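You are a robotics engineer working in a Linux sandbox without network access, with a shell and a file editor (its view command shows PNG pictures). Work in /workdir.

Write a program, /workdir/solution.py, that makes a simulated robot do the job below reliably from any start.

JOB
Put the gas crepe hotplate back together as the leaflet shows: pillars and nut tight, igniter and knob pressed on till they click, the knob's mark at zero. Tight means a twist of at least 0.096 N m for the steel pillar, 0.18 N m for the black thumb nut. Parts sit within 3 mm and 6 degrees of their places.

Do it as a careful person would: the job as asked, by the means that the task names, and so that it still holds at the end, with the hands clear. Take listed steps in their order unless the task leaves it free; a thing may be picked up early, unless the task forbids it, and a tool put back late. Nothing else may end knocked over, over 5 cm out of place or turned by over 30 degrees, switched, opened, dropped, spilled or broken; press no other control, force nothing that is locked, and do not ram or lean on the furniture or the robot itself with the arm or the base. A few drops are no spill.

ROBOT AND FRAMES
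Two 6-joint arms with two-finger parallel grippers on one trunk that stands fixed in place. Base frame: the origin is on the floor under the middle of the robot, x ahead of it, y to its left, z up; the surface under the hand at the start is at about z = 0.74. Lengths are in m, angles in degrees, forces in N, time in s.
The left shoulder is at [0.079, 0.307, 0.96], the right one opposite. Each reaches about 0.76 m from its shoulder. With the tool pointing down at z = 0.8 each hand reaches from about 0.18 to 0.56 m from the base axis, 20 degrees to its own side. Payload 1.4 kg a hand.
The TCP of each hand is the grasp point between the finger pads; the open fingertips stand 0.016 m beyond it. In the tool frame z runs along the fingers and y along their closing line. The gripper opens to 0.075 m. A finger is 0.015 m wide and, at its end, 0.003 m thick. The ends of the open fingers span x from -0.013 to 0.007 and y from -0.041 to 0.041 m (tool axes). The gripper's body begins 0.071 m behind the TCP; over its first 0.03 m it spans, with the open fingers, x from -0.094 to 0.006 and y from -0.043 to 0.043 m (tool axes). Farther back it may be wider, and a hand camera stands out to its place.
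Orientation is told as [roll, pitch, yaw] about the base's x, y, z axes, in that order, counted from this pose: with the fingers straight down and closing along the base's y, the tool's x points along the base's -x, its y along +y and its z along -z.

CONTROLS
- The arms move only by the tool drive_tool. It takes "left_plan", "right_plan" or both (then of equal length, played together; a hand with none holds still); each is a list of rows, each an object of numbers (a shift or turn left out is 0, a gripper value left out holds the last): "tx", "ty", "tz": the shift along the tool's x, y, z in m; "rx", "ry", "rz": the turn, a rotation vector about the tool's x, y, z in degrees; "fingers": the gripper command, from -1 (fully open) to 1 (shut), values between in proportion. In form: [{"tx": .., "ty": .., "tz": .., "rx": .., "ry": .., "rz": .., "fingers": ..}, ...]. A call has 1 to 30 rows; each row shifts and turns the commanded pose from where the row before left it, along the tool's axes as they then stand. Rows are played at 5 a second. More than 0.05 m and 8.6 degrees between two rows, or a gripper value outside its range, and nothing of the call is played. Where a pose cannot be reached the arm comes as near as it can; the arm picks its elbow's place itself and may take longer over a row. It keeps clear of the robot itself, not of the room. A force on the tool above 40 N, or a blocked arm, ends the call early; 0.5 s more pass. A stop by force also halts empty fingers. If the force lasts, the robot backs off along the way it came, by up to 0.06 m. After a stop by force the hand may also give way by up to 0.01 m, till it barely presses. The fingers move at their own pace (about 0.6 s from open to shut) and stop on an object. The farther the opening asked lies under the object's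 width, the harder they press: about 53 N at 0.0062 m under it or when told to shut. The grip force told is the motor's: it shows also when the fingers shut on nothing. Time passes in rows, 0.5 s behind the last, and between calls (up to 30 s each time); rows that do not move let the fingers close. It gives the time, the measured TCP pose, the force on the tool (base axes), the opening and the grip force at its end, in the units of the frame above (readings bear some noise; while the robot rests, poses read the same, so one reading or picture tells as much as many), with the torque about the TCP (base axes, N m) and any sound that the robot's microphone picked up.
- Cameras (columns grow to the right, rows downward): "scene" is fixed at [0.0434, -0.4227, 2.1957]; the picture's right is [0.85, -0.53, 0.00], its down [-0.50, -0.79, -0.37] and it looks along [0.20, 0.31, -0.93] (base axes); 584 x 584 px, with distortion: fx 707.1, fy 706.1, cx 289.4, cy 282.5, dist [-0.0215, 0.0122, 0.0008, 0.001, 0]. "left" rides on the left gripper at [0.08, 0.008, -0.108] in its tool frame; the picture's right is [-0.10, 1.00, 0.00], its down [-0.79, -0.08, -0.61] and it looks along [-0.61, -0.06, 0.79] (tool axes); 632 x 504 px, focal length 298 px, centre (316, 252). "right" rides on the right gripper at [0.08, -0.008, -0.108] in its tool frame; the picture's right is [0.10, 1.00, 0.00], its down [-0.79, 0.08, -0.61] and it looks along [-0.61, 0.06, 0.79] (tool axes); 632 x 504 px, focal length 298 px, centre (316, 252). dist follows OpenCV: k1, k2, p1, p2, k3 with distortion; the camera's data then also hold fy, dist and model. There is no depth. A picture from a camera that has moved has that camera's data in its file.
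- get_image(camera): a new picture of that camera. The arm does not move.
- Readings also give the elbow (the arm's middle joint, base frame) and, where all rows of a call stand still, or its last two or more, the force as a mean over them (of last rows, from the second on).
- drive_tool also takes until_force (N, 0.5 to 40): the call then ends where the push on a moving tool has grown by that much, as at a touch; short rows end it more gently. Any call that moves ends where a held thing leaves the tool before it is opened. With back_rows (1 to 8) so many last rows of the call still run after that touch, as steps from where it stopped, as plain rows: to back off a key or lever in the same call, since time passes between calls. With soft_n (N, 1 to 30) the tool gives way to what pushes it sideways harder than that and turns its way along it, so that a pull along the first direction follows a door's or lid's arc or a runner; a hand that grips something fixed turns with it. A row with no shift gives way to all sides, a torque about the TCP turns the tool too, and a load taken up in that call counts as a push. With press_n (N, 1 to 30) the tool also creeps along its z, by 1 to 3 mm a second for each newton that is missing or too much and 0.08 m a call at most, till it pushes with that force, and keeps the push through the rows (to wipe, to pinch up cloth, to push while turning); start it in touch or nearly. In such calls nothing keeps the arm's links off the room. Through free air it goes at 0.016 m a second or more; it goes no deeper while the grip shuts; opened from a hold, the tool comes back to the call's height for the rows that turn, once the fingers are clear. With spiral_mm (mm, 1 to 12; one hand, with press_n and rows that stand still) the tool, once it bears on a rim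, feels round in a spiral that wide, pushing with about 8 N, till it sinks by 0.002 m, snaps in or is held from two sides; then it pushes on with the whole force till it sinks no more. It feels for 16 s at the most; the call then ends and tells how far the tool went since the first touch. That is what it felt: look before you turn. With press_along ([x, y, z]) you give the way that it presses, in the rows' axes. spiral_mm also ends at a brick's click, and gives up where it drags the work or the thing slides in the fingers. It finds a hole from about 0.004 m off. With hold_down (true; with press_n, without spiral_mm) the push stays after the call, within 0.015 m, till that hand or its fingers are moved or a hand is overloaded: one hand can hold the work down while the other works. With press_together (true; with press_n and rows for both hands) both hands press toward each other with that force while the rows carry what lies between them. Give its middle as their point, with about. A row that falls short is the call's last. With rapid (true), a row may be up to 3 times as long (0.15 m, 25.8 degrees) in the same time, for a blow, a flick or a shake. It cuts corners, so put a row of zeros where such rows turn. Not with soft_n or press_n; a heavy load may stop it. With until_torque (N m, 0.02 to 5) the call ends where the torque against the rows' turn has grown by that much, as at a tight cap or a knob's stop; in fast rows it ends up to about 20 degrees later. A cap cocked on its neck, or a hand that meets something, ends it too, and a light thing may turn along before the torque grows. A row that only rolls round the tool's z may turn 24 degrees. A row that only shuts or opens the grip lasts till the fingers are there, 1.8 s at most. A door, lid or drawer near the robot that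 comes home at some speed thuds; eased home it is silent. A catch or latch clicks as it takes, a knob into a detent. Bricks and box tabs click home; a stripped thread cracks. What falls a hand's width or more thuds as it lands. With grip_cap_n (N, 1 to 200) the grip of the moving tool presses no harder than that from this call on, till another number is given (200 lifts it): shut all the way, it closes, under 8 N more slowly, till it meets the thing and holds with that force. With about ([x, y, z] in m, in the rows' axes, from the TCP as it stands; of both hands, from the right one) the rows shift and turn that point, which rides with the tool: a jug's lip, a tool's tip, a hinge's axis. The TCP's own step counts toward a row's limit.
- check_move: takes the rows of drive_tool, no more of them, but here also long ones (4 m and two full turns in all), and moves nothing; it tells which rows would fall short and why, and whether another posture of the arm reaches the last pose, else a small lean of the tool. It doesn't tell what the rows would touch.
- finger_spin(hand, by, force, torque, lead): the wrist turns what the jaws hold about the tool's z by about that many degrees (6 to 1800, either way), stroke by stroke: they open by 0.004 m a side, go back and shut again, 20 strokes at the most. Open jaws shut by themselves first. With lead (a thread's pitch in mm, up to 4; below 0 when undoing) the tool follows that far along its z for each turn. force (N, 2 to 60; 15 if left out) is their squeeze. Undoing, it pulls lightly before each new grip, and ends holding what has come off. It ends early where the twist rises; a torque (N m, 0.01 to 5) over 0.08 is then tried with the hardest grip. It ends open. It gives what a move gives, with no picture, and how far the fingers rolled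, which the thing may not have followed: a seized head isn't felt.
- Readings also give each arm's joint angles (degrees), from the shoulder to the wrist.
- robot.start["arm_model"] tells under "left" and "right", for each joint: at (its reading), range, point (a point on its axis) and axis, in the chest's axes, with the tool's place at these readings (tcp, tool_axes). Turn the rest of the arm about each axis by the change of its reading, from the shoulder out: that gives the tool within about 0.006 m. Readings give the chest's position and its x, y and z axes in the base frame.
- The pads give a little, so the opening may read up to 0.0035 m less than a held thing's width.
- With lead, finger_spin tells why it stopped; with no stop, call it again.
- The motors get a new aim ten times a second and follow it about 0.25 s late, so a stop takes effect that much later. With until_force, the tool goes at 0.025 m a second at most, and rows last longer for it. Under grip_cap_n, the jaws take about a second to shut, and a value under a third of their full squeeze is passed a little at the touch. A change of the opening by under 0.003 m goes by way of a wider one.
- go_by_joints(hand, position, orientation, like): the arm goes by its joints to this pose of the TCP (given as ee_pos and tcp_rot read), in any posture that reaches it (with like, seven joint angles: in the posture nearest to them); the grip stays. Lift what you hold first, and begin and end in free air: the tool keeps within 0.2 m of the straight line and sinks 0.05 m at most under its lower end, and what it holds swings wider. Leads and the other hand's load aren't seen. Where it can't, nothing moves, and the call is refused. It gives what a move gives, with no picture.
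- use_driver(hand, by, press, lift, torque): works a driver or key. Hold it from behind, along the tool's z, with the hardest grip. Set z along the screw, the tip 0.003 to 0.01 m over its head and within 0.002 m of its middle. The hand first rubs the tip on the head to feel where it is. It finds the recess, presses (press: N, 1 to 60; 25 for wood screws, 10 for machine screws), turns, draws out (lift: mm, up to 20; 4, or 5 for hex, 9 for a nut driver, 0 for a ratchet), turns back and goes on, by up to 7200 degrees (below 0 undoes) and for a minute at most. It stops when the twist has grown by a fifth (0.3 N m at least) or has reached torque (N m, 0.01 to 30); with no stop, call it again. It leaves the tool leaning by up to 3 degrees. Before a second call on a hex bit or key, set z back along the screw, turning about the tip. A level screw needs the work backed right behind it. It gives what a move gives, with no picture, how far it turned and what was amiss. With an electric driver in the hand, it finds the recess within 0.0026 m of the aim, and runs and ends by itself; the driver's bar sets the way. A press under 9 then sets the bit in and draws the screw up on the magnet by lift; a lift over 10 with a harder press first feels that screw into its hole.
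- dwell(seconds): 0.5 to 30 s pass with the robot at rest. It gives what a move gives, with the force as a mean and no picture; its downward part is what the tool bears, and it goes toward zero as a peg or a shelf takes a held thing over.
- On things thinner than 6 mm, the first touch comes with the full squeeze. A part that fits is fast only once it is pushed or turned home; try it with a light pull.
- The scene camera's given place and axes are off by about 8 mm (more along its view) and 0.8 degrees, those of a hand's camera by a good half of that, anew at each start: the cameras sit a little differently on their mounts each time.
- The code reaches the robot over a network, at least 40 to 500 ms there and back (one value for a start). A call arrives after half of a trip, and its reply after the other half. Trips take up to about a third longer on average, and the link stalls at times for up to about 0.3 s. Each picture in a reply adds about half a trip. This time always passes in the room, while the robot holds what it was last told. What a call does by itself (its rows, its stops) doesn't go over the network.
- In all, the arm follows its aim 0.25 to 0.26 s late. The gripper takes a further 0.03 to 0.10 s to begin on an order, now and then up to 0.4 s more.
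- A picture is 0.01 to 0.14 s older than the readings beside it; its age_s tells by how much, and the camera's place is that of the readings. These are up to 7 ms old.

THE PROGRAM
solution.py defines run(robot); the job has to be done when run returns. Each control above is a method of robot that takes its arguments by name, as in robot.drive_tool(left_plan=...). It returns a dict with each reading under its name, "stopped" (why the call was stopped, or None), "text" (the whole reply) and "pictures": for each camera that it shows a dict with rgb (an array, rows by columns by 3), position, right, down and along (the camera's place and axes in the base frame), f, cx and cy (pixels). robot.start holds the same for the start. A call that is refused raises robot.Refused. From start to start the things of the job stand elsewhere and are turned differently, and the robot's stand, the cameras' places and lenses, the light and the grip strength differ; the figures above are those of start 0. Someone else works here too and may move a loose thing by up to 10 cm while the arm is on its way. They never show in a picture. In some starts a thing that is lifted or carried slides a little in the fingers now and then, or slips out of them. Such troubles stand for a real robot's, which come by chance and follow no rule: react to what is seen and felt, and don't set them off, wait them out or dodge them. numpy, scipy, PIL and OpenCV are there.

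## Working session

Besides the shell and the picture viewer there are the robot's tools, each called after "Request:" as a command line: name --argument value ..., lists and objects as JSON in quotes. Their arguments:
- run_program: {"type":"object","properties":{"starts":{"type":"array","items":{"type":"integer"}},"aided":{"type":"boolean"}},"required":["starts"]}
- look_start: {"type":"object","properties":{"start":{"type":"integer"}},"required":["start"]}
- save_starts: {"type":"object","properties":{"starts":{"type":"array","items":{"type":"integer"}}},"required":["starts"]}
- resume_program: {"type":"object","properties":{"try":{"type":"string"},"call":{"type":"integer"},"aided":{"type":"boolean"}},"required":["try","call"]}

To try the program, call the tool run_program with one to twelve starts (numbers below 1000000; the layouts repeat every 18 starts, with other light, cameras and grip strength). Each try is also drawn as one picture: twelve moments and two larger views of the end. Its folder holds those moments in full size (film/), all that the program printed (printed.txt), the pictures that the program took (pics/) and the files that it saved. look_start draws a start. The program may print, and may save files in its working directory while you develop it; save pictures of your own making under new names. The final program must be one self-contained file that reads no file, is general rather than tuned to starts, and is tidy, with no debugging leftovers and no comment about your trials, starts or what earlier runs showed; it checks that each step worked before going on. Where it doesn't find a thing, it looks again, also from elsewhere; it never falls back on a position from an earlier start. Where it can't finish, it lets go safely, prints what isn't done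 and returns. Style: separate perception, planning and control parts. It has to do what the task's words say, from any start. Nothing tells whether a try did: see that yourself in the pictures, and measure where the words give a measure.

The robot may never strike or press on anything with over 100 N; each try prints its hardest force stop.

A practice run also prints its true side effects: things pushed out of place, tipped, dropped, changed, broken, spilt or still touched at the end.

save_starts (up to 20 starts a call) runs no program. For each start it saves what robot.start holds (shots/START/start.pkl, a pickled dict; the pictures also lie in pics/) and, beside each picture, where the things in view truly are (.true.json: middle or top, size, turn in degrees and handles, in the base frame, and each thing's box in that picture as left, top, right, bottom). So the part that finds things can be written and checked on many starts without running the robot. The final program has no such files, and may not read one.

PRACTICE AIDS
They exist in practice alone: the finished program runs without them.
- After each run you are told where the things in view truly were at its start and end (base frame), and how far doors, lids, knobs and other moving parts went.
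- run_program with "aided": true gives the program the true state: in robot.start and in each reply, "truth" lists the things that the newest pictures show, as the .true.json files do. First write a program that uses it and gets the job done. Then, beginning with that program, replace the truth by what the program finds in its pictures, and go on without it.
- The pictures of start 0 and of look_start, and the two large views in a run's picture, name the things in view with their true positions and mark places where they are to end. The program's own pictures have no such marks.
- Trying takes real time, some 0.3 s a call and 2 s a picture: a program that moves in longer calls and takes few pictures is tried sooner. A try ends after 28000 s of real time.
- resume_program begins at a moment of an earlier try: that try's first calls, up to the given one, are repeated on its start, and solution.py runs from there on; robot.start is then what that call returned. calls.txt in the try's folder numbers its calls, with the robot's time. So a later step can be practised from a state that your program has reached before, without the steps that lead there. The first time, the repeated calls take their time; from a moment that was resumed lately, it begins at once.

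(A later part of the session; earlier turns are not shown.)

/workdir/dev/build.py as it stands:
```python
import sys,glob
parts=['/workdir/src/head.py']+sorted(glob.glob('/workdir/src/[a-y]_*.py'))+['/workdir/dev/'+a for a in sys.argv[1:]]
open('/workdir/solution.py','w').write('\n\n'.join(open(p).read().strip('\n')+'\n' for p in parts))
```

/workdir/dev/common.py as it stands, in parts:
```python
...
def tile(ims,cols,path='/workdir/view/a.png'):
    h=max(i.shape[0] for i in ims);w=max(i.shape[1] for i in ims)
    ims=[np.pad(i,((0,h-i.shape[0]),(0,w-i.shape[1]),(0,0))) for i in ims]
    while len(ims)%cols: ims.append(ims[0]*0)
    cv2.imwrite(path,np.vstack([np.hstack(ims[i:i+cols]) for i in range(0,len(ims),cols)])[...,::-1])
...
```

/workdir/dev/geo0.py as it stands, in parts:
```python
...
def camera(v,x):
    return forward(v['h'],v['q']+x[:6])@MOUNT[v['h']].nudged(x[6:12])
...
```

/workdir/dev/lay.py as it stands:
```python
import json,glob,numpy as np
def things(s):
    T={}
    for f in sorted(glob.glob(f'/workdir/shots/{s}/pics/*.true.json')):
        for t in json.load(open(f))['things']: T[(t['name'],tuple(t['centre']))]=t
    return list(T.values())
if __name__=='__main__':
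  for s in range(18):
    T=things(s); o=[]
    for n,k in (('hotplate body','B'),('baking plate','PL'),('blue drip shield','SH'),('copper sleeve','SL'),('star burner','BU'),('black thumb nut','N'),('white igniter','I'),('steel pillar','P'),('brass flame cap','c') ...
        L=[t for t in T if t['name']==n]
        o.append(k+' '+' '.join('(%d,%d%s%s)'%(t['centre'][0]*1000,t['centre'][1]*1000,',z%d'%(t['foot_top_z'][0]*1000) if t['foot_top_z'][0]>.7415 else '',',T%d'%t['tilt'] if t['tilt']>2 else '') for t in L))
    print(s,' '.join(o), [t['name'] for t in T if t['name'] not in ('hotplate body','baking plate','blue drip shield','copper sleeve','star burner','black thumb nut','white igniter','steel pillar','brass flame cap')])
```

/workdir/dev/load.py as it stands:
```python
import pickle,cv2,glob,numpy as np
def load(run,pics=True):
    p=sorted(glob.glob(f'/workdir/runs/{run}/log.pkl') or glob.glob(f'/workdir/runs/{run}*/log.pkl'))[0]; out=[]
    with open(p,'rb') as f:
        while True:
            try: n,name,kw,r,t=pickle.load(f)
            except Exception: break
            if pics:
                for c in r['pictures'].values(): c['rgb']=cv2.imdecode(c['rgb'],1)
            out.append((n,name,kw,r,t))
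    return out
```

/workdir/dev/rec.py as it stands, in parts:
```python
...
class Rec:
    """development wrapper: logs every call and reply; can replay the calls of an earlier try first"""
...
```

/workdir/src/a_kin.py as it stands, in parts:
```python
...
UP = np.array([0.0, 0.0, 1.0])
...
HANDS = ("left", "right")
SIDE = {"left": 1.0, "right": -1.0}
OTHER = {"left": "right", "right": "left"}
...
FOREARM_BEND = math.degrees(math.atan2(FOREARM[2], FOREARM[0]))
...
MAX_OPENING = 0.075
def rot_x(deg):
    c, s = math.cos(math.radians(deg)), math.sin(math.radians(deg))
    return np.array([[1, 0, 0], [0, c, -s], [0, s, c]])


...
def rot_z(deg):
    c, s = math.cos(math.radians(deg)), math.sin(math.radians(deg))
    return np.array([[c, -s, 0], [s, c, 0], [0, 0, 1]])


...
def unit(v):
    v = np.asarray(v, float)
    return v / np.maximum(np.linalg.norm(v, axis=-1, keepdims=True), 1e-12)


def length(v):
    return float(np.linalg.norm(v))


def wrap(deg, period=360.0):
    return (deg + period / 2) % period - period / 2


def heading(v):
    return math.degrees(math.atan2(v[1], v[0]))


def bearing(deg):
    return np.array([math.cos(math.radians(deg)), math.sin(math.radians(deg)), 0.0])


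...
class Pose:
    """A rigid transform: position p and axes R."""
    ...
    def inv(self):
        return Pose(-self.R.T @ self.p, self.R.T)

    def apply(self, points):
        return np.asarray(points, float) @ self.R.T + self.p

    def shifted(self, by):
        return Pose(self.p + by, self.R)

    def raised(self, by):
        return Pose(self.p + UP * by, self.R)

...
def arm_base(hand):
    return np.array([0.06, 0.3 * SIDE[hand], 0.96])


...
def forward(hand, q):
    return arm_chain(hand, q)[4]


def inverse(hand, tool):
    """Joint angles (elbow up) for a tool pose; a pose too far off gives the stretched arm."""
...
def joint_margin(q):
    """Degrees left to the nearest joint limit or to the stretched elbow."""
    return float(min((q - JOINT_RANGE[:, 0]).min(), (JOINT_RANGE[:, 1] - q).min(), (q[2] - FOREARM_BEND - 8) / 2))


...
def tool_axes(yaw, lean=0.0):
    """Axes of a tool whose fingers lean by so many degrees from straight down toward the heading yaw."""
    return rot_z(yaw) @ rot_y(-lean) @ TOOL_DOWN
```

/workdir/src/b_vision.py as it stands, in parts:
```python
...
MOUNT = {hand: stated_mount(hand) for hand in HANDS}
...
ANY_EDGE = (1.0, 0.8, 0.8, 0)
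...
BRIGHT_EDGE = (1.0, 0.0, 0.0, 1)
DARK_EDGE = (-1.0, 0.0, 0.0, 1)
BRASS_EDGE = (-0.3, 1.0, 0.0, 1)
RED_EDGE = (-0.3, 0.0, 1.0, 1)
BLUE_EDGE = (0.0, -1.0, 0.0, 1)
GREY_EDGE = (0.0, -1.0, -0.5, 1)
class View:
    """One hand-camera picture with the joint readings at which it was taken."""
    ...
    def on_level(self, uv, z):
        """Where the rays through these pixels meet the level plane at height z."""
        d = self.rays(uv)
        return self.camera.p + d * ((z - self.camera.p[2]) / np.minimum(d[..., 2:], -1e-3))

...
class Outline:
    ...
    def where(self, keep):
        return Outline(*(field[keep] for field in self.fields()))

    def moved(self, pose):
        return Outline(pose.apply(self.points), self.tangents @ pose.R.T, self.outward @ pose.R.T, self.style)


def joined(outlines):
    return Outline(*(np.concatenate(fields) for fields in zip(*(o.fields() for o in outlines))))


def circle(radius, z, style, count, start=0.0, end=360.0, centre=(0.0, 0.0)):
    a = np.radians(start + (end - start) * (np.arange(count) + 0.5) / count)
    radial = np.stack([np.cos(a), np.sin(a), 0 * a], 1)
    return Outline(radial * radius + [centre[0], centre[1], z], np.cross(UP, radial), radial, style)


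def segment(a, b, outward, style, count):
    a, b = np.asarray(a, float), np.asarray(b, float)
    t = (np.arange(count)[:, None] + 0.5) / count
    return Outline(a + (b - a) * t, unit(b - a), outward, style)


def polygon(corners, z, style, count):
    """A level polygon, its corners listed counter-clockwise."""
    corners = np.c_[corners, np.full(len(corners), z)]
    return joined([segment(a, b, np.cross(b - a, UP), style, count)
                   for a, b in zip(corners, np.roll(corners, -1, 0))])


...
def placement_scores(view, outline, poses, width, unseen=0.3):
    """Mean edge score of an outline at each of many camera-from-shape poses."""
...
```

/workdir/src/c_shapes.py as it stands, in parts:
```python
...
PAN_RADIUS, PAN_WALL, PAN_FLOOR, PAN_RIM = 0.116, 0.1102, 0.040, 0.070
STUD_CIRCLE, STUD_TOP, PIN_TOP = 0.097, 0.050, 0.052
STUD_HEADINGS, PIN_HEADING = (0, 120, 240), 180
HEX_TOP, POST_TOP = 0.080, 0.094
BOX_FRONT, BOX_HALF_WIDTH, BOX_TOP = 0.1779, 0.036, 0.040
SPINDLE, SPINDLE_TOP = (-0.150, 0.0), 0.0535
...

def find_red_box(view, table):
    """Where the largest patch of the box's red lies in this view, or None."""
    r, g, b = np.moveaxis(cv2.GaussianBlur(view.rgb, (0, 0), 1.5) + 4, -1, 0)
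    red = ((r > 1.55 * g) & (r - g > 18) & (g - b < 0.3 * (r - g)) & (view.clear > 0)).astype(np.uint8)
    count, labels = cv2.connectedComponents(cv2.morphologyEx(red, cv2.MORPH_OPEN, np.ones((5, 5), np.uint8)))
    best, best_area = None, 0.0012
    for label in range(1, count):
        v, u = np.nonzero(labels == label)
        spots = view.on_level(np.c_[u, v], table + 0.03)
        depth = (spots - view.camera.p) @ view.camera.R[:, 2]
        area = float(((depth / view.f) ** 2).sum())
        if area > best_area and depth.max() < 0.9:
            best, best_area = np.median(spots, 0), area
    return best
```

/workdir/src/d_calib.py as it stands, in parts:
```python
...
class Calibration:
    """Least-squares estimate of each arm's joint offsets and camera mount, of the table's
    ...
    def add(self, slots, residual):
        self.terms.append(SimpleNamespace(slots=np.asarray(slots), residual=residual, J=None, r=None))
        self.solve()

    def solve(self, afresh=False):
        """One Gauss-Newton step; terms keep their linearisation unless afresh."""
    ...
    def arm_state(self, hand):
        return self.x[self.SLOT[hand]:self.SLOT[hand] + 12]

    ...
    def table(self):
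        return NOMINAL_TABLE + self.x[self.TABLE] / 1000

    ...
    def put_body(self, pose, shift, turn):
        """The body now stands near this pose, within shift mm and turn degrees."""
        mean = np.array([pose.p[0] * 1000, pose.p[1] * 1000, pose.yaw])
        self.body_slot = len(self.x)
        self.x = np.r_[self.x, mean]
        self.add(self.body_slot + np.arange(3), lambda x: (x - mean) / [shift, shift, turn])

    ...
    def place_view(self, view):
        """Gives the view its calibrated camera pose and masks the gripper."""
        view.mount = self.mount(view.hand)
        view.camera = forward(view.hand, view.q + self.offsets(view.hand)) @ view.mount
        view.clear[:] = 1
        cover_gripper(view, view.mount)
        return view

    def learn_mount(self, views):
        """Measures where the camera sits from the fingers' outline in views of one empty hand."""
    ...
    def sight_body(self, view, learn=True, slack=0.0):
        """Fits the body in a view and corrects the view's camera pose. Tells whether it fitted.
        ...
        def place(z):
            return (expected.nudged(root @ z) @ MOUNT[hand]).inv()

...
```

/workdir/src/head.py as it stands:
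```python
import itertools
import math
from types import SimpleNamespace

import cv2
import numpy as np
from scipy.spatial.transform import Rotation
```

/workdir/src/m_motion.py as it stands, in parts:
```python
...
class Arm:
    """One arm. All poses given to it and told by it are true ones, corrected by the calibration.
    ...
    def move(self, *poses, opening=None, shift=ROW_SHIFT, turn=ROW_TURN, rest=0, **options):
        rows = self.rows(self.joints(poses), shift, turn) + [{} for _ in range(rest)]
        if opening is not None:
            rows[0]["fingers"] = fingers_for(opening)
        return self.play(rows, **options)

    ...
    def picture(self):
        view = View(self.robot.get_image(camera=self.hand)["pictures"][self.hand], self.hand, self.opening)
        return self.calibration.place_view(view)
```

View /workdir/view/a.png

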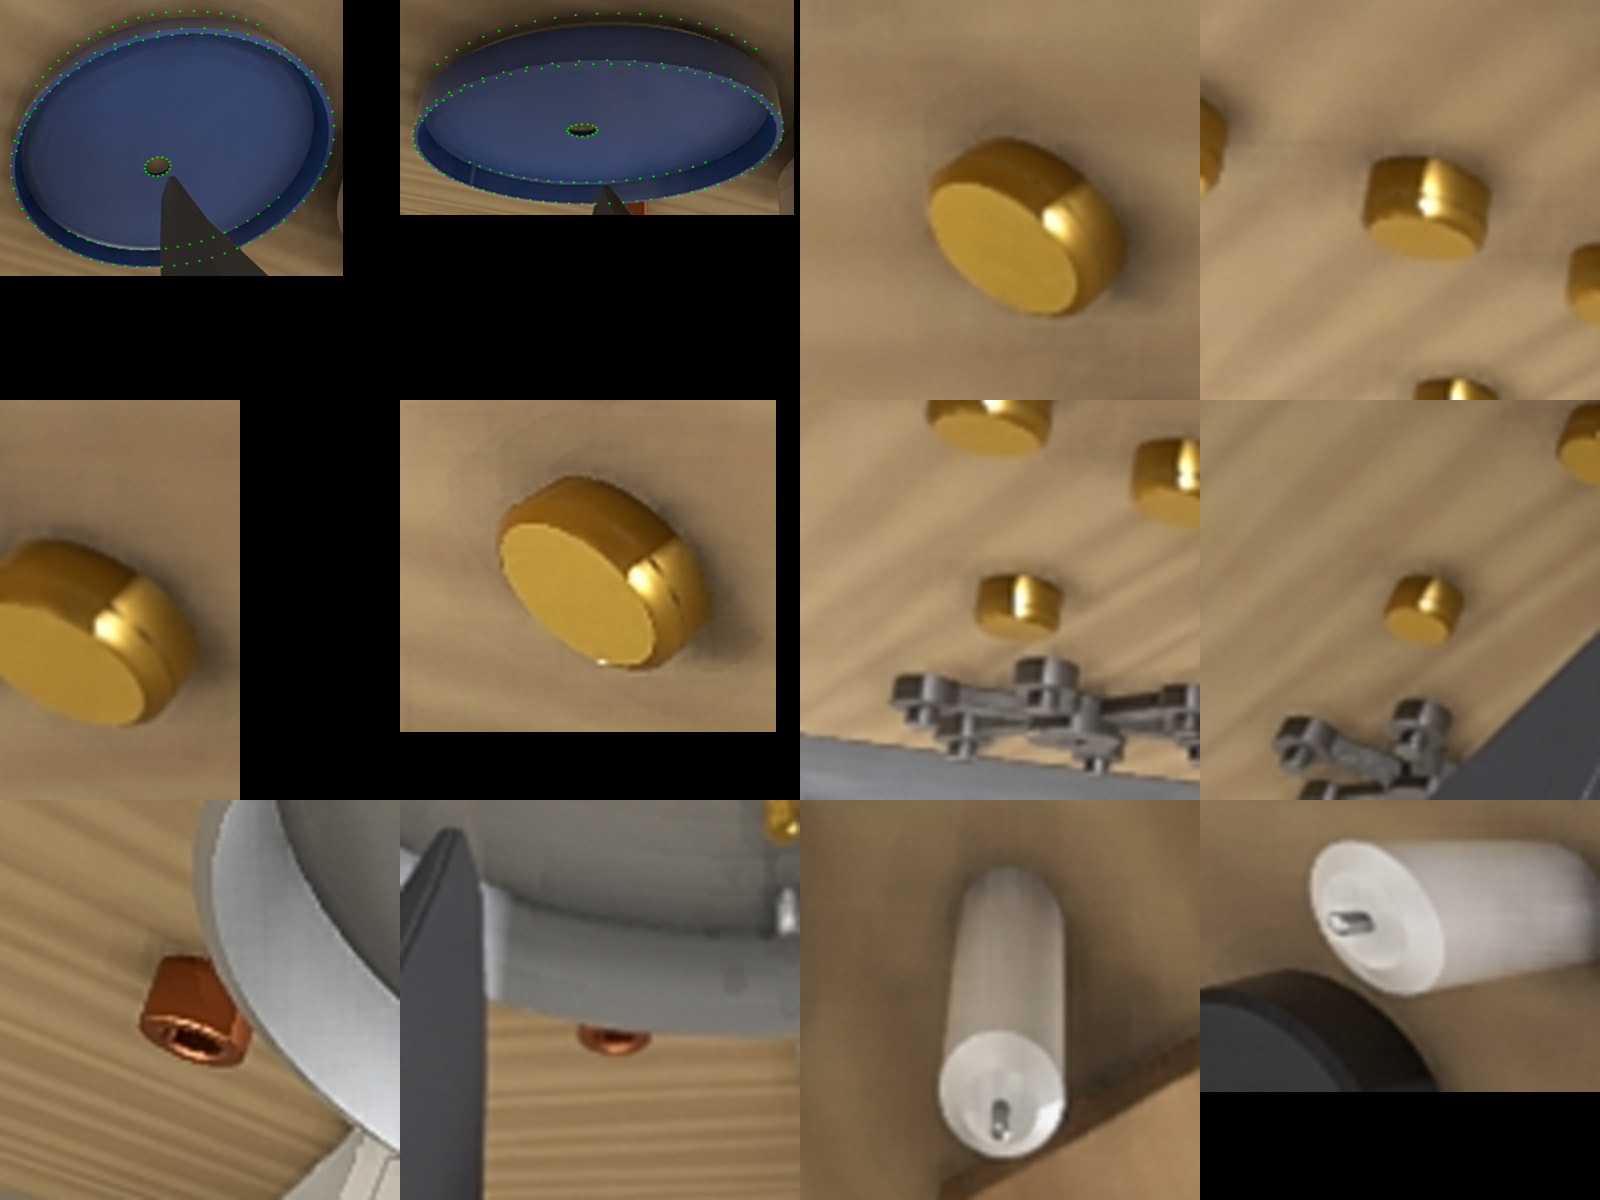

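```bash
cd /workdir/src; cat > e_parts.py <<'E'
# ======================================================================================
# Perception: the parts' shapes and their places on the body
# ======================================================================================

def corner_distance(*gaps):
    """Signed distance to a solid, from the signed gaps along its perpendicular directions."""
    return np.sqrt(sum(np.maximum(gap, 0) ** 2 for gap in gaps)) + np.minimum(np.maximum.reduce(gaps), 0)


class Drum:
    """An upright cylinder, or a tube if it has a bore."""

    def __init__(self, radius, low, high, centre=(0.0, 0.0), bore=None):
        self.radius, self.low, self.high, self.centre, self.bore = radius, low, high, np.array(centre[:2]), bore
        self.extent = length(self.centre) + radius

    def distance(self, points):
        r = np.hypot(points[..., 0] - self.centre[0], points[..., 1] - self.centre[1])
        across = r - self.radius if self.bore is None else np.maximum(r - self.radius, self.bore - r)
        return corner_distance(across, np.maximum(self.low - points[..., 2], points[..., 2] - self.high))


class Block:
    """A box between two corners, turned about the upright axis."""

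    def __init__(self, first, second, yaw=0.0):
        self.middle, self.half = np.add(first, second) / 2, np.abs(np.subtract(first, second)) / 2
        self.R, self.high = rot_z(yaw), max(first[2], second[2])
        self.extent = length(np.abs(self.middle[:2]) + self.half[:2])

    def distance(self, points):
        return corner_distance(*np.moveaxis(np.abs(points @ self.R - self.middle) - self.half, -1, 0))


def lathe_outline(profile, eye, style, spacing, face=None):
    """Silhouette of a convex turned shape; with a face style, also the near edge of its end face."""
    toward, away = heading(eye), length(eye[:2])
    corners = [(0.0, profile[0][1]), *profile, (0.0, profile[-1][1])]
    halves, parts = [], []

    def arc(radius, z, first, last, edge):
        count = round(math.radians(abs(last - first)) * radius / spacing)
        return circle(radius, z, edge, count, toward + first, toward + last)

    for (r0, z0), (r1, z1) in zip(corners, corners[1:]):
        cosine = (r0 * (z1 - z0) - (r0 - r1) * (eye[2] - z0)) / max((z1 - z0) * away, 1e-12)
        halves.append(math.degrees(math.acos(min(1.0, max(-1.0, cosine)))))
        if abs(cosine) < 1:
            count = round(min(math.hypot(r1 - r0, z1 - z0) / spacing, 12))
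            parts += [segment(n * r0 + UP * z0, n * r1 + UP * z1, n * (z1 - z0) + UP * (r0 - r1), style, count)
                      for n in (bearing(toward - halves[-1]), bearing(toward + halves[-1]))]
    for (radius, z), below, above in zip(profile, halves, halves[1:]):
        parts += [arc(radius, z, below, above, style), arc(radius, z, -above, -below, style)]
    if face is not None and halves[-1] == 180:
        parts.append(arc(*profile[-1], -min(halves[-2], 80), min(halves[-2], 80), face))
    return joined(parts)


def hidden_by(solids, points, eye):
    """Which points lie behind these solids, seen from the eye."""
    along = points + unit(eye - points) * np.r_[0.0015, 0.003, np.arange(0.005, 0.13, 0.004)][:, None, None]
    return np.any([(solid.distance(along) < -0.0004).any(0) for solid in solids], 0)


def millimetres(*pairs):
    return [(r / 1000, z / 1000) for r, z in pairs]


class Kind:
    """A kind of thing. Its frame stands in the middle of its foot, z along its axis.

    Repeat is the turn after which it looks the same, or 0 if it is round."""

    def __init__(self, name, solids, repeat=0, **facts):
        self.name, self.solids, self.repeat = name, solids, repeat
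        self.radius, self.height = max(s.extent for s in solids), max(s.high for s in solids)
        self.__dict__.update(facts)


class Turned(Kind):
    """A small round part, given by its profile."""

    def __init__(self, name, profile, style, face=None, extra=(), **facts):
        self.profile, self.style, self.face = millimetres(*profile), style, face
        self.body_height = self.profile[-1][1]
        super().__init__(name, [Drum(max(r for r, _ in self.profile), 0.0, self.body_height), *extra], **facts)

    def outline(self, eye):
        return lathe_outline(self.profile, eye, self.style, self.radius / 5, self.face)


def shield_outline(eye):
    toward = heading(eye)
    outline = (circle(0.080, 0.018, BLUE_EDGE, 44, toward + 70, toward + 290) + circle(0.007, 0.002, ANY_EDGE, 12)
               + circle(0.078, 0.018, ANY_EDGE, 20, toward - 70, toward + 70)
               + circle(0.078, 0.003, ANY_EDGE, 16, toward + 130, toward + 230))
    return outline.where(~hidden_by(SHIELD.solids[:1], outline.points + UP * 0.001, eye))


NOZZLE_CIRCLE, HUB_RADIUS, HUB_TOP, BOSS_TOP, SPIGOT_TOP = 0.059, 0.018, 0.018, 0.012, 0.021
NOZZLES = [bearing(a) * NOZZLE_CIRCLE for a in range(0, 360, 60)]


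def burner_outline(eye):
    parts = [circle(HUB_RADIUS, HUB_TOP, ANY_EDGE, 24), polygon([n[:2] * 0.115 for n in NOZZLES], HUB_TOP, DARK_EDGE, 2)]
    for nozzle in NOZZLES:
        spoke = Pose(nozzle, rot_z(heading(nozzle)))
        seen_from = spoke.inv().apply(eye)
        parts.append(lathe_outline([(0.012, 0.0), (0.012, BOSS_TOP)], seen_from, GREY_EDGE, 0.005, ANY_EDGE).moved(spoke))
        parts.append(circle(0.0053, SPIGOT_TOP, ANY_EDGE, 6).moved(spoke))
        for y in (-0.0058, 0.0058):
            z = 0.001 if seen_from[1] / y > 1 else 0.0095
            parts.append(segment((-0.038, y, z), (-0.014, y, z), (0, y, 0), GREY_EDGE, 4).moved(spoke))
    outline = joined(parts)
    return outline.where(~hidden_by(BURNER.solids, outline.points, eye))


PLATE_RADIUS, PLATE_TOP = 0.12, 0.006
HANDLE = Pose([0.0, 0.1216, 0.0415], rot_x(-11))


def plate_outline(eye):
    return lathe_outline([(PLATE_RADIUS, 0.0), (PLATE_RADIUS, PLATE_TOP)], eye, DARK_EDGE, 0.007)


BOARD_TOP = 0.012


def board_outline(eye):
    return polygon([(-0.028, -0.1), (0.028, -0.1), (0.028, 0.1), (-0.028, 0.1)], BOARD_TOP, ANY_EDGE, 14)


PILLAR = Turned("steel pillar", [(8, 0), (9, 1), (9, 66.5), (7.5, 68)], ANY_EDGE)
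IGNITER = Turned("white igniter", [(8, 0), (8, 48)], GREY_EDGE, extra=[Drum(0.004, 0.048, 0.059)])
SLEEVE = Turned("copper sleeve", [(12, 0), (12.4, 1), (12.4, 19), (11.5, 20)], RED_EDGE)
NUT = Turned("black thumb nut", [(10.8, 0), (13.7, 5.5), (13.7, 15.8)], DARK_EDGE)
CAP = Turned("brass flame cap", [(13, 0), (13, 12.5), (11, 17)], BRASS_EDGE, BRIGHT_EDGE)
KNOB = Turned("gas knob", [(18, 0), (18, 20), (16, 22)], DARK_EDGE, repeat=360)
SHIELD = Kind("blue drip shield", [Drum(0.08, 0.0, 0.018, bore=0.078), Drum(0.078, 0.0, 0.002)], outline=shield_outline)
BURNER = Kind("star burner", [Drum(HUB_RADIUS, 0.0, HUB_TOP)]
              + [Block((-0.05, -0.0058, 0.001), (0.05, 0.0058, 0.0098), yaw) for yaw in (0, 60, 120)]
              + [Drum(0.012, 0.0, BOSS_TOP, n) for n in NOZZLES] + [Drum(0.0057, 0.0, SPIGOT_TOP, n) for n in NOZZLES],
              repeat=60, outline=burner_outline)
PLATE = Kind("baking plate", [Drum(PLATE_RADIUS, 0.0, PLATE_TOP)]
             + [Block((-0.025, 0.112, 0.0), (0.025, 0.126, 0.044), yaw) for yaw in (0, 180)],
             repeat=180, outline=plate_outline)
BOARD = Kind("peg board", [Block((-0.028, -0.1, 0.0), (0.028, 0.1, BOARD_TOP)), Block((-0.004, -0.08, 0.0), (0.004, 0.08, 0.021))],
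             repeat=180, outline=board_outline)
BODY = Kind("hotplate body", [Drum(PAN_RADIUS, 0.0, PAN_RIM, bore=PAN_WALL), Drum(PAN_RADIUS, 0.0, PAN_FLOOR),
                              Drum(0.006, PAN_FLOOR, HEX_TOP), Drum(0.003, HEX_TOP, POST_TOP),
                              Block((-BOX_FRONT, -BOX_HALF_WIDTH, 0.0), (-0.11, BOX_HALF_WIDTH, BOX_TOP)),
                              Drum(0.0035, BOX_TOP, SPINDLE_TOP, SPINDLE)]
            + [Drum(0.004, PAN_FLOOR, PIN_TOP, bearing(a) * STUD_CIRCLE) for a in (*STUD_HEADINGS, PIN_HEADING)], repeat=360)


class Thing:
    """A thing of some kind at a pose in the base frame."""

    def __init__(self, kind, pose):
        self.kind, self.pose = kind, pose

    @property
    def middle(self):
        return self.pose.apply(UP * self.kind.height / 2)

    def distance(self, points):
        local = self.pose.inv().apply(points)
        return np.min([solid.distance(local) for solid in self.kind.solids], 0)
E
cat > k_space.py <<'E'
# ======================================================================================
# Planning: free space, paths and places to look from
# ======================================================================================

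SIGHT_LINE = np.array([-math.sin(math.radians(20)), 0.0, math.cos(math.radians(20))])


def finger_balls():
    """Balls (x, y, z, radius) that fill one finger, y counted from its pad."""
    balls = []
    for z, thickness in ((16, 3), (9, 3.6), (1, 4.6), (-9, 6), (-20, 9.5), (-33, 14), (-48, 19), (-64, 23)):
        r = thickness / 2
        front, back = 6 - 0.04 * z - r, -12 - 0.66 * (16 - z) + r
        balls += [(x, r, z, r) for x in np.linspace(back, front, 2 + int((front - back) / max(7, thickness)))]
    return np.array(balls) / 1000


def hand_balls():
    """Balls that fill the gripper's body, its rail, the camera on its bracket and the wrist."""
    balls = [(x, y, z, 18) for x in (-76, -55, -33, -12) for y in (-25, 0, 25) for z in (-89, -115, -140)]
    balls += [(x, y, -84, 13) for x in (-70, -45, -20, 0) for y in (-52, 52)]
    balls += [(x, y, z, 12) for x, z in ((83, -112), (70, -126)) for y in (-18, -6, 6, 18)]
    balls += [(48, 0, -135, 14), (24, 0, -140, 16), (-44, 0, -170, 40), (-44, 0, -215, 40)]
    return np.array(balls) / 1000


FINGER_BALLS, HAND_BALLS = finger_balls(), hand_balls()


def gripper_balls(opening):
    finger = FINGER_BALLS + [0, opening / 2, 0, 0]
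    return np.concatenate([finger, finger * [1, -1, 1, 1], HAND_BALLS])


def load_balls(kind, in_tool):
    """Balls round a held thing, in the tool's frame."""
    if isinstance(kind, Turned):
        points, radius = np.outer(np.linspace(0.005, kind.height - 0.005, 5), UP), kind.radius
    else:
        points, radius = np.array([bearing(a) * r * kind.radius for a in range(0, 360, 12) for r in (0.3, 0.6, 0.95)]), 0.008
    return np.c_[in_tool.apply(points), np.full(len(points), radius)]


class Space:
    """The table and the things on it, as obstacles."""

    def __init__(self, table, things):
        self.table, self.things = table, list(things)

    def without(self, *things):
        return Space(self.table, [t for t in self.things if t not in things])

    def gaps(self, balls, poses):
        """The least gap of these balls, over all poses, to the things and to the table."""
        points = np.concatenate([pose.apply(balls[:, :3]) for pose in poses])
        radii = np.tile(balls[:, 3], len(poses))
        least = 0.05
        for thing in self.things:
            bound = math.hypot(thing.kind.radius, thing.kind.height / 2) + least
            near = (np.linalg.norm(points - thing.middle, axis=1) - radii < bound) & (points[:, 2] - radii < self.table + 0.21)
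            if near.any():
                least = min(least, float((thing.distance(points[near]) - radii[near]).min()))
        return least, float((points[:, 2] - radii).min() - self.table)


def within_reach(hand, pose):
    """The pose, drawn in toward the shoulder as far as the elbow needs."""
    inward = unit((arm_base(hand) - pose.p) * [1, 1, 0])
    for _ in range(60):
        if inverse(hand, pose)[2] > FOREARM_BEND + 9:
            break
        pose = pose.shifted(inward * 0.002)
    return pose


def between(hand, first, last, step=3.0):
    """Poses along the straight way in joint space."""
    a, b = inverse(hand, first), inverse(hand, last)
    count = 2 + int(np.max(np.abs(b - a) * [1, 1, 1, 0.5, 0.5, 0.3]) / step)
    return [forward(hand, a + (b - a) * t) for t in np.linspace(0, 1, count)]


def column(hand, pose, height):
    """Poses from this one straight up to a height, as far as the arm allows."""
    rise = height - pose.p[2]
    return [within_reach(hand, pose.raised(z)) for z in np.linspace(0, rise, 2 + int(rise / 0.03))[1:]] if rise > 0.001 else []


def plan_path(hand, start, goal, space, balls, margin=0.018):
    """Up, across and down again, at the lowest height that keeps the margin."""
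    for height in min(start.p[2], goal.p[2]) + np.arange(0, 0.3, 0.015):
        up, down = [start] + column(hand, start, height), [goal] + column(hand, goal, height)
        if min(space.gaps(balls, between(hand, up[-1], down[-1], 1.5))) >= margin:
            break
    return up[1:] + down[::-1]


def rest_pose(hand):
    yaw = 40 * SIDE[hand]
    return Pose(arm_base(hand) + bearing(yaw) * 0.24 + UP * 0.02, tool_axes(yaw))


def plan_look(hand, target, distance, space, earlier=(), steep=1.0, floor=0.0):
    """A tool pose whose camera sees the target from about that distance, unlike the earlier poses."""
    toward, balls, options = heading(target - arm_base(hand)), gripper_balls(MAX_OPENING), []
    others = [inverse(hand, pose) for pose in earlier]
    for scale, lean, turn in itertools.product((1, 1.25, 1.55, 1.9, 2.4), range(-20, 45, 10), range(-75, 76, 15)):
        R = tool_axes(toward + turn, lean)
        pose = Pose(target - R @ (SIGHT_LINE * distance * scale + MOUNT[hand].p), R)
        q = inverse(hand, pose)
        if joint_margin(q) > 5 and pose.p[2] > space.table + floor and length(pose.p[:2]) > 0.24:
            likeness = max((1 - min(length((q - other) * [1, 1, 1, 1, 1, 0.6]) / 55, 1) for other in others), default=0)
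            options.append((2 * math.log(scale) + steep * ((lean + 10) / 50) ** 2 + 0.2 * (turn / 75) ** 2 + 3 * likeness, pose))
    for _, pose in sorted(options, key=lambda option: option[0]):
        if min(space.gaps(balls, [pose])) > 0.025:
            return pose
    return None
E
python3 - <<'E'
import re
p='/workdir/src/c_shapes.py'; s=open(p).read()
i=s.index('def find_red_box')
s=s[:i]+'''def red_patches(view, table):
    """Middles of the patches of the box's red in this view, at the height of the box."""
    r, g, b = np.moveaxis(cv2.GaussianBlur(view.rgb, (0, 0), 1.5) + 4, -1, 0)
    red = ((r > 1.55 * g) & (r - g > 18) & (g - b < 0.3 * (r - g)) & (view.clear > 0)).astype(np.uint8)
    count, labels = cv2.connectedComponents(cv2.morphologyEx(red, cv2.MORPH_OPEN, np.ones((5, 5), np.uint8)))
    for label in range(1, count):
        v, u = np.nonzero(labels == label)
        spots = view.on_level(np.c_[u, v], table + 0.03)
        depth = (spots - view.camera.p) @ view.camera.R[:, 2]
        if ((depth / view.f) ** 2).sum() > 0.0012 and depth.max() < 0.9:
            yield np.median(spots, 0)


def find_body(views, table):
    """A rough pose of the body: a red patch with the pan's rim beside it. None if there is none."""
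    best, best_score = None, 0.4
    for view in views:
        for patch in red_patches(view, table):
            poses = [Pose([*(patch + bearing(yaw) * away + bearing(yaw + 90) * aside)[:2], table], rot_z(yaw))
                     for yaw in range(-40, 41, 10) for away in np.arange(0.12, 0.175, 0.006) for aside in np.arange(-0.015, 0.016, 0.006)]
            rim = circle(PAN_RADIUS, PAN_RIM, GREY_EDGE, 60)
            scores = placement_scores(view, rim, [view.camera.inv() @ pose for pose in poses], 4)
            if scores.max() > best_score:
                centre = poses[int(np.argmax(scores))].p
                best, best_score = Pose(centre, rot_z(heading(centre - patch))), scores.max()
    return best
'''
open(p,'w').write(s)
E
cd ../dev; cat >> common.py <<'E'
def find_red_box(v,t): return max(red_patches(v,t),key=lambda p:-abs(p[1]))
E
cat > t6.py <<'E'
from common import *
import pickle
from lay import things
for s in list(range(18))+[20,33]:
    r=pickle.load(open(f'/workdir/shots/{s}/start.pkl','rb')); C=Calibration()
    V=[C.place_view(View(r['pictures'][h],h,.075)) for h in HANDS]
    b=np.array([t['centre'] for t in things(s) if t['name']=='hotplate body'][0])+[.023,0,0]
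    o=[]
    for v in V:
        P=find_body([v],.74); o.append(None if P is None else (((P.p-b)[:2]*1000).round(),round(P.yaw)))
    print(s,o,r['left_ee_pos'],r['right_ee_pos'])
E
python3 t6.py
```

```text
0 [(array([-14.,  34.]), -6), (array([-9.,  7.]), 9)] [0.291, 0.4139, 0.9762] [0.3214, -0.2291, 0.9777]
1 [(array([10., -4.]), 1), (array([-1., 13.]), 3)] [0.3196, 0.2369, 0.978] [0.2678, -0.0585, 0.9773]
2 [(array([ -3., -45.]), -15), (array([-23., -36.]), -16)] [0.2966, 0.4077, 0.975] [0.2875, -0.2711, 1.0307]
3 [(array([-40.,   0.]), -3), (array([-19.,   0.]), 4)] [0.2638, 0.07, 0.9779] [0.3233, -0.2266, 0.978]
4 [(array([14.,  5.]), -19), (array([ -3., -23.]), -1)] [0.3028, 0.3845, 0.9759] [0.2901, -0.2675, 0.9776]
5 [(array([ 9., -7.]), -6), (array([ 5., 11.]), 6)] [0.3194, 0.0974, 0.9781] [0.3104, -0.125, 0.978]
6 [(array([-65.,  15.]), -7), (array([ 8., 15.]), -1)] [0.2404, 0.4873, 0.9769] [0.2649, -0.0693, 1.0139]
7 [(array([-3., -5.]), -3), (array([-11.,  11.]), 1)] [0.3099, 0.1267, 0.9778] [0.3179, -0.1044, 0.9777]
8 [None, (array([ 3., -2.]), 3)] [0.2813, 0.4323, 0.9758] [0.3363, -0.2069, 0.9774]
9 [None, (array([ 13., -25.]), -3)] [0.3048, 0.3799, 0.974] [0.3089, -0.2464, 0.9777]
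10 [(array([-39.,  33.]), -1), (array([-38., -19.]), -1)] [0.2961, 0.4052, 0.9761] [0.3282, -0.2189, 0.9775]
11 [(array([2., 0.]), -1), (array([11., 10.]), -1)] [0.3136, 0.1133, 0.978] [0.3076, -0.1386, 0.9794]
12 [(array([-34.,   8.]), -1), (array([ -5., -22.]), -1)] [0.3147, 0.2334, 0.9773] [0.3203, -0.0946, 0.9773]
13 [(array([-36.,  -8.]), -4), (array([21., 15.]), 6)] [0.2742, 0.0105, 0.9783] [0.3404, -0.3366, 0.9775]
14 [(array([16., -3.]), -4), (array([17.,  2.]), -3)] [0.3123, 0.1173, 0.978] [0.3, -0.1461, 1.0218]
15 [(array([-49.,  11.]), -1), (array([-5.,  6.]), 9)] [0.2639, 0.0612, 0.9974] [0.3506, -0.2774, 0.9776]
16 [(array([-4., -8.]), -1), None] [0.2922, 0.1645, 1.0127] [0.2733, -0.4456, 1.0045]
17 [(array([-13.,  -2.]), -24), (array([-25.,  15.]), 1)] [0.3083, 0.369, 0.9753] [0.289, -0.2702, 0.9778]
20 [(array([ -3., -47.]), -19), None] [0.2974, 0.4082, 0.975] [0.2928, -0.2655, 0.9774]
33 [(array([-19.,  34.]), 6), (array([-1., 18.]), 9)] [0.2666, 0.0498, 0.9774] [0.3045, -0.2515, 1.024]
```

```bash
cd /workdir/src; python3 - <<'E'
p='/workdir/src/k_space.py'; s=open(p).read()
s=s.replace('''    """Up, across and down again, at the lowest height that keeps the margin."""''','''    """Up, across and down again, at the lowest height that keeps the margin; it halts at the corners."""''')
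s=s.replace("    return up[1:] + down[::-1]\n","    return (up[1:] + up[-1:] if len(up) > 1 else []) + (down[-1:] if len(down) > 1 else []) + down[::-1]\n")
open(p,'w').write(s)
E
cat > p_bench.py <<'E'
# ======================================================================================
# Control: the work bench, its calibration and the survey of the table
# ======================================================================================

# Points that the survey looks at, in the body's frame; y is counted toward the looking hand's side.
SURVEY = [(-0.17, 0.22), (-0.17, 0.46), (0.05, 0.45), (0.1, 0.24), (-0.12, 0.34), (0.2, 0.36), (0.2, 0.1), (-0.19, 0.04)]


class Setback(Exception):
    """A step did not work out; it may be tried again."""


class Bench:
    """The robot with all that it knows of the table."""

    def __init__(self, robot):
        self.robot, self.calibration = robot, Calibration()
        self.arms = {hand: Arm(robot, hand, self.calibration) for hand in HANDS}
        self.things, self.views, self.busy = [], [], None

    @property
    def table(self):
        return self.calibration.table

    @property
    def space(self):
        known = self.calibration.body_slot is not None
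        return Space(self.table, self.things + ([Thing(BODY, self.calibration.body)] if known else []))

    def take_arm(self, hand):
        """The arm to work with; the other one goes to rest first."""
        if self.busy != hand:
            self.busy = hand
            self.travel(self.arms[OTHER[hand]], rest_pose(OTHER[hand]))
        return self.arms[hand]

    def path(self, arm, goal):
        return plan_path(arm.hand, arm.pose, goal, self.space, gripper_balls(arm.opening))

    def travel(self, arm, goal, **options):
        if arm.move(*self.path(arm, goal), **options):
            raise Setback("the arm was stopped on its way: " + arm.reply["stopped"])

    def look_at(self, hand, target, distance, earlier=None, **wishes):
        """A picture of the target, from another side than the earlier poses, to which it adds its own."""
        earlier = [] if earlier is None else earlier
        pose = plan_look(hand, target, distance, self.space, earlier, **wishes)
        if pose is None:
            return None
        arm = self.take_arm(hand)
        self.travel(arm, pose, opening=MAX_OPENING, rest=1)
        earlier.append(pose)
        return arm.picture()

    def spot_body(self):
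        views = [self.calibration.place_view(View(self.robot.start["pictures"][hand], hand, self.arms[hand].opening))
                 for hand in HANDS if hand in self.robot.start["pictures"]]
        for x, y in ((0.45, 0.05), (0.45, -0.1), (0.6, 0.2), (0.6, -0.2), (0.35, 0.3), (0.35, -0.3), (0.65, 0.0)):
            body = find_body(views, self.table)
            if body is not None:
                return body
            view = self.look_at("left" if y > 0 else "right", np.array([x, y, self.table]), 0.36, floor=0.18)
            views = [view] if view else []
        raise Setback("the hotplate's body was not found")

    def calibrate(self, hand, rough):
        """Views of the body from several sides tell the arm's errors and the body's place."""
        calibration, poses, views, fitted = self.calibration, [], [], 0
        for _ in range(3):
            fresh = [self.look_at(hand, rough.apply([-0.03, 0.0, 0.05]), 0.24, poses, steep=0.3, floor=0.15)
                     for _ in range(2 if views else 5)]
            fresh = [view for view in fresh if view]
            if not views:
                calibration.learn_mount(fresh)
            if calibration.body_slot is None:
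                calibration.put_body(find_body(fresh[:2], self.table) or rough, 15, 6)
            for view in fresh:
                fitted += calibration.sight_body(calibration.place_view(view))
                calibration.solve(afresh=True)
            views += fresh
            if fitted >= 4:
                return views
        raise Setback(f"the {hand} camera could not be matched with the hotplate's body")

    def survey(self, hand):
        poses = []
        targets = [self.calibration.body.apply([x, y * SIDE[hand], 0.0]) for x, y in SURVEY]
        views = [self.look_at(hand, target, 0.3, poses, steep=2.0, floor=0.15) for target in targets]
        return [view for view in views if view]
E
cd ../dev; cat > exD.py <<'E'
def run(robot):
    robot=Rec(robot); B=Bench(robot)
    b=B.spot_body()
    for h in HANDS:
        V=B.calibrate(h,b); b=B.calibration.body
        print(h,len(V),B.calibration.arm_state(h),b.p*1000,b.yaw,robot.n)
        B.survey(h)
E
python3 build.py rec.py exD.py
cat > t7.py <<'E'
from common import *
from lay import things
import time
for s in (0,2,13,16,5):
    b=np.array([t['centre'] for t in things(s) if t['name']=='hotplate body'][0])+[.023,0,0]; b[2]=.74
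    S=Space(.74,[Thing(BODY,Pose(b))])
    for h in HANDS:
        t0=time.time(); P=[];o=[]
        for k in range(5):
            p=plan_look(h,b+[-.03,0,.05],.24,S,P,steep=.3,floor=.15); P.append(p); o.append(inverse(h,p).round().astype(int).tolist()+[round(length((p@MOUNT[h]).p-b),2)])
        print(s,h,o)
        P=[];o=[]
        for x,y in SURVEY:
            t=b+[x,y*SIDE[h],0]; p=plan_look(h,t,.3,S,P,steep=2,floor=.15)
            if p is None: o.append(None); continue
            P.append(p); o.append((round(180-p.tilt),round(wrap(p.yaw-180)),round(length((p@MOUNT[h]).p-t),2)))
        print('   ',o,round(time.time()-t0,1))
E
python3 t7.py
```

```text
0 left [[35, 44, 61, 76, 90, 1, 0.3], [36, 15, 106, 39, 90, 1, 0.3], [34, 30, 83, 65, 80, -76, 0.28], [42, 31, 82, 65, 110, 83, 0.29], [36, -21, 145, 16, 91, 2, 0.35]]
    [(10, -4, 0.3), (10, 48, 0.3), (0, -48, 0.3), (10, 31, 0.3), (0, 98, 0.3), (20, -2, 0.3), (20, 17, 0.3), (10, -77, 0.3)] 0.6
0 right [[48, 52, 45, 73, 90, 1, 0.29], [48, 22, 101, 27, 91, 1, 0.29], [59, 43, 66, 61, 118, 69, 0.3], [36, 39, 73, 58, 62, -69, 0.27], [50, 36, 76, 49, 96, 17, 0.3]]
    [(10, 36, 0.3), (10, -25, 0.3), (0, -11, 0.3), (10, 90, 0.3), (0, 81, 0.3), (30, -44, 0.37), (20, 10, 0.37), (0, 136, 0.3)] 0.6
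2 left [[28, 61, 36, 54, 90, 1, 0.29], [28, 30, 90, 21, 91, 1, 0.35], [11, 54, 46, 58, 56, -54, 0.34], [49, 53, 39, 71, 126, 62, 0.42], [40, 42, 69, 38, 116, 35, 0.35]]
    [(0, -9, 0.3), (0, -54, 0.3), (30, -1, 0.38), (40, 11, 0.38), (20, 81, 0.3), (40, -10, 0.37), (40, -13, 0.72), (20, -91, 0.3)] 0.6
2 right [[29, 47, 52, 51, 90, 1, 0.35], [13, 59, 37, 61, 56, -53, 0.34], [29, 32, 86, 22, 91, 1, 0.35], [17, 41, 70, 37, 65, -34, 0.34], [54, 23, 80, 52, 122, 48, 0.51]]
    [(0, 12, 0.3), (0, -94, 0.3), (30, 3, 0.38), (40, -9, 0.38), (10, 72, 0.3), (40, 12, 0.38), (40, 0, 0.47), (10, -27, 0.3)] 0.5
13 left [[41, 47, 62, 41, 90, 1, 0.29], [28, 54, 38, 70, 65, -53, 0.34], [41, 22, 101, 17, 91, 1, 0.35], [57, 47, 59, 53, 125, 56, 0.35], [27, 30, 87, 31, 64, -35, 0.34]]
    [(10, -57, 0.3), (10, 42, 0.3), (20, -39, 0.3), (20, -14, 0.3), (10, -22, 0.3), (40, 28, 0.37), (40, -38, 0.37), (0, 26, 0.3)] 0.6
13 right [[25, 57, 36, 77, 90, 1, 0.3], [26, 24, 98, 28, 91, 1, 0.29], [36, 46, 61, 63, 118, 69, 0.29], [14, 42, 69, 59, 62, -68, 0.28], [27, 38, 72, 51, 96, 17, 0.3]]
    [(10, -1, 0.3), (10, -112, 0.3), (20, 6, 0.3), (20, -18, 0.3), (10, 41, 0.3), (40, -12, 0.37), (40, 39, 0.38), (10, 104, 0.3)] 0.6
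16 left [[16, 47, 55, 68, 90, 1, 0.3], [16, 19, 105, 26, 91, 1, 0.3], [3, 36, 78, 56, 62, -69, 0.28], [27, 39, 72, 58, 118, 70, 0.29], [14, 50, 49, 78, 80, -75, 0.29]]
    [(10, 16, 0.3), (0, -29, 0.3), (20, 31, 0.37), (30, 11, 0.38), (0, 105, 0.3), (40, 49, 0.37), (30, -2, 0.38), (10, -75, 0.3)] 0.7
16 right [[46, 53, 41, 56, 90, 1, 0.35], [46, 35, 81, 24, 91, 1, 0.35], [34, 45, 63, 39, 65, -34, 0.34], [58, 49, 57, 43, 116, 35, 0.35], [47, 5, 72, 73, 91, 1, 0.63]]
    [(0, 38, 0.3), (0, -27, 0.3), (20, 48, 0.3), (30, 36, 0.37), (10, -55, 0.3), (30, -6, 0.38), (40, 43, 0.37), (20, -5, 0.3)] 0.5
5 left [[29, 30, 83, 67, 90, 1, 0.3], [23, 5, 117, 41, 79, -33, 0.29], [40, -1, 128, 30, 110, 38, 0.3], [37, 20, 99, 60, 110, 84, 0.29], [10, 18, 105, 59, 60, -93, 0.27]]
    [(10, 17, 0.3), (10, 59, 0.3), (10, -39, 0.3), (0, 10, 0.3), (10, 113, 0.3), (30, -10, 0.38), (20, -7, 0.3), (10, -38, 0.3)] 0.5
5 right [[55, 44, 62, 54, 90, 1, 0.29], [49, 59, 34, 79, 72, -64, 0.28], [65, 55, 44, 70, 118, 68, 0.3], [55, 8, 119, 13, 91, 1, 0.34], [34, 28, 90, 43, 55, -58, 0.33]]
    [(10, 50, 0.3), (10, -8, 0.3), (0, -17, 0.3), (10, 84, 0.3), (0, 98, 0.3), (20, -37, 0.3), (20, 31, 0.37), (10, -7, 0.3)] 0.5
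```

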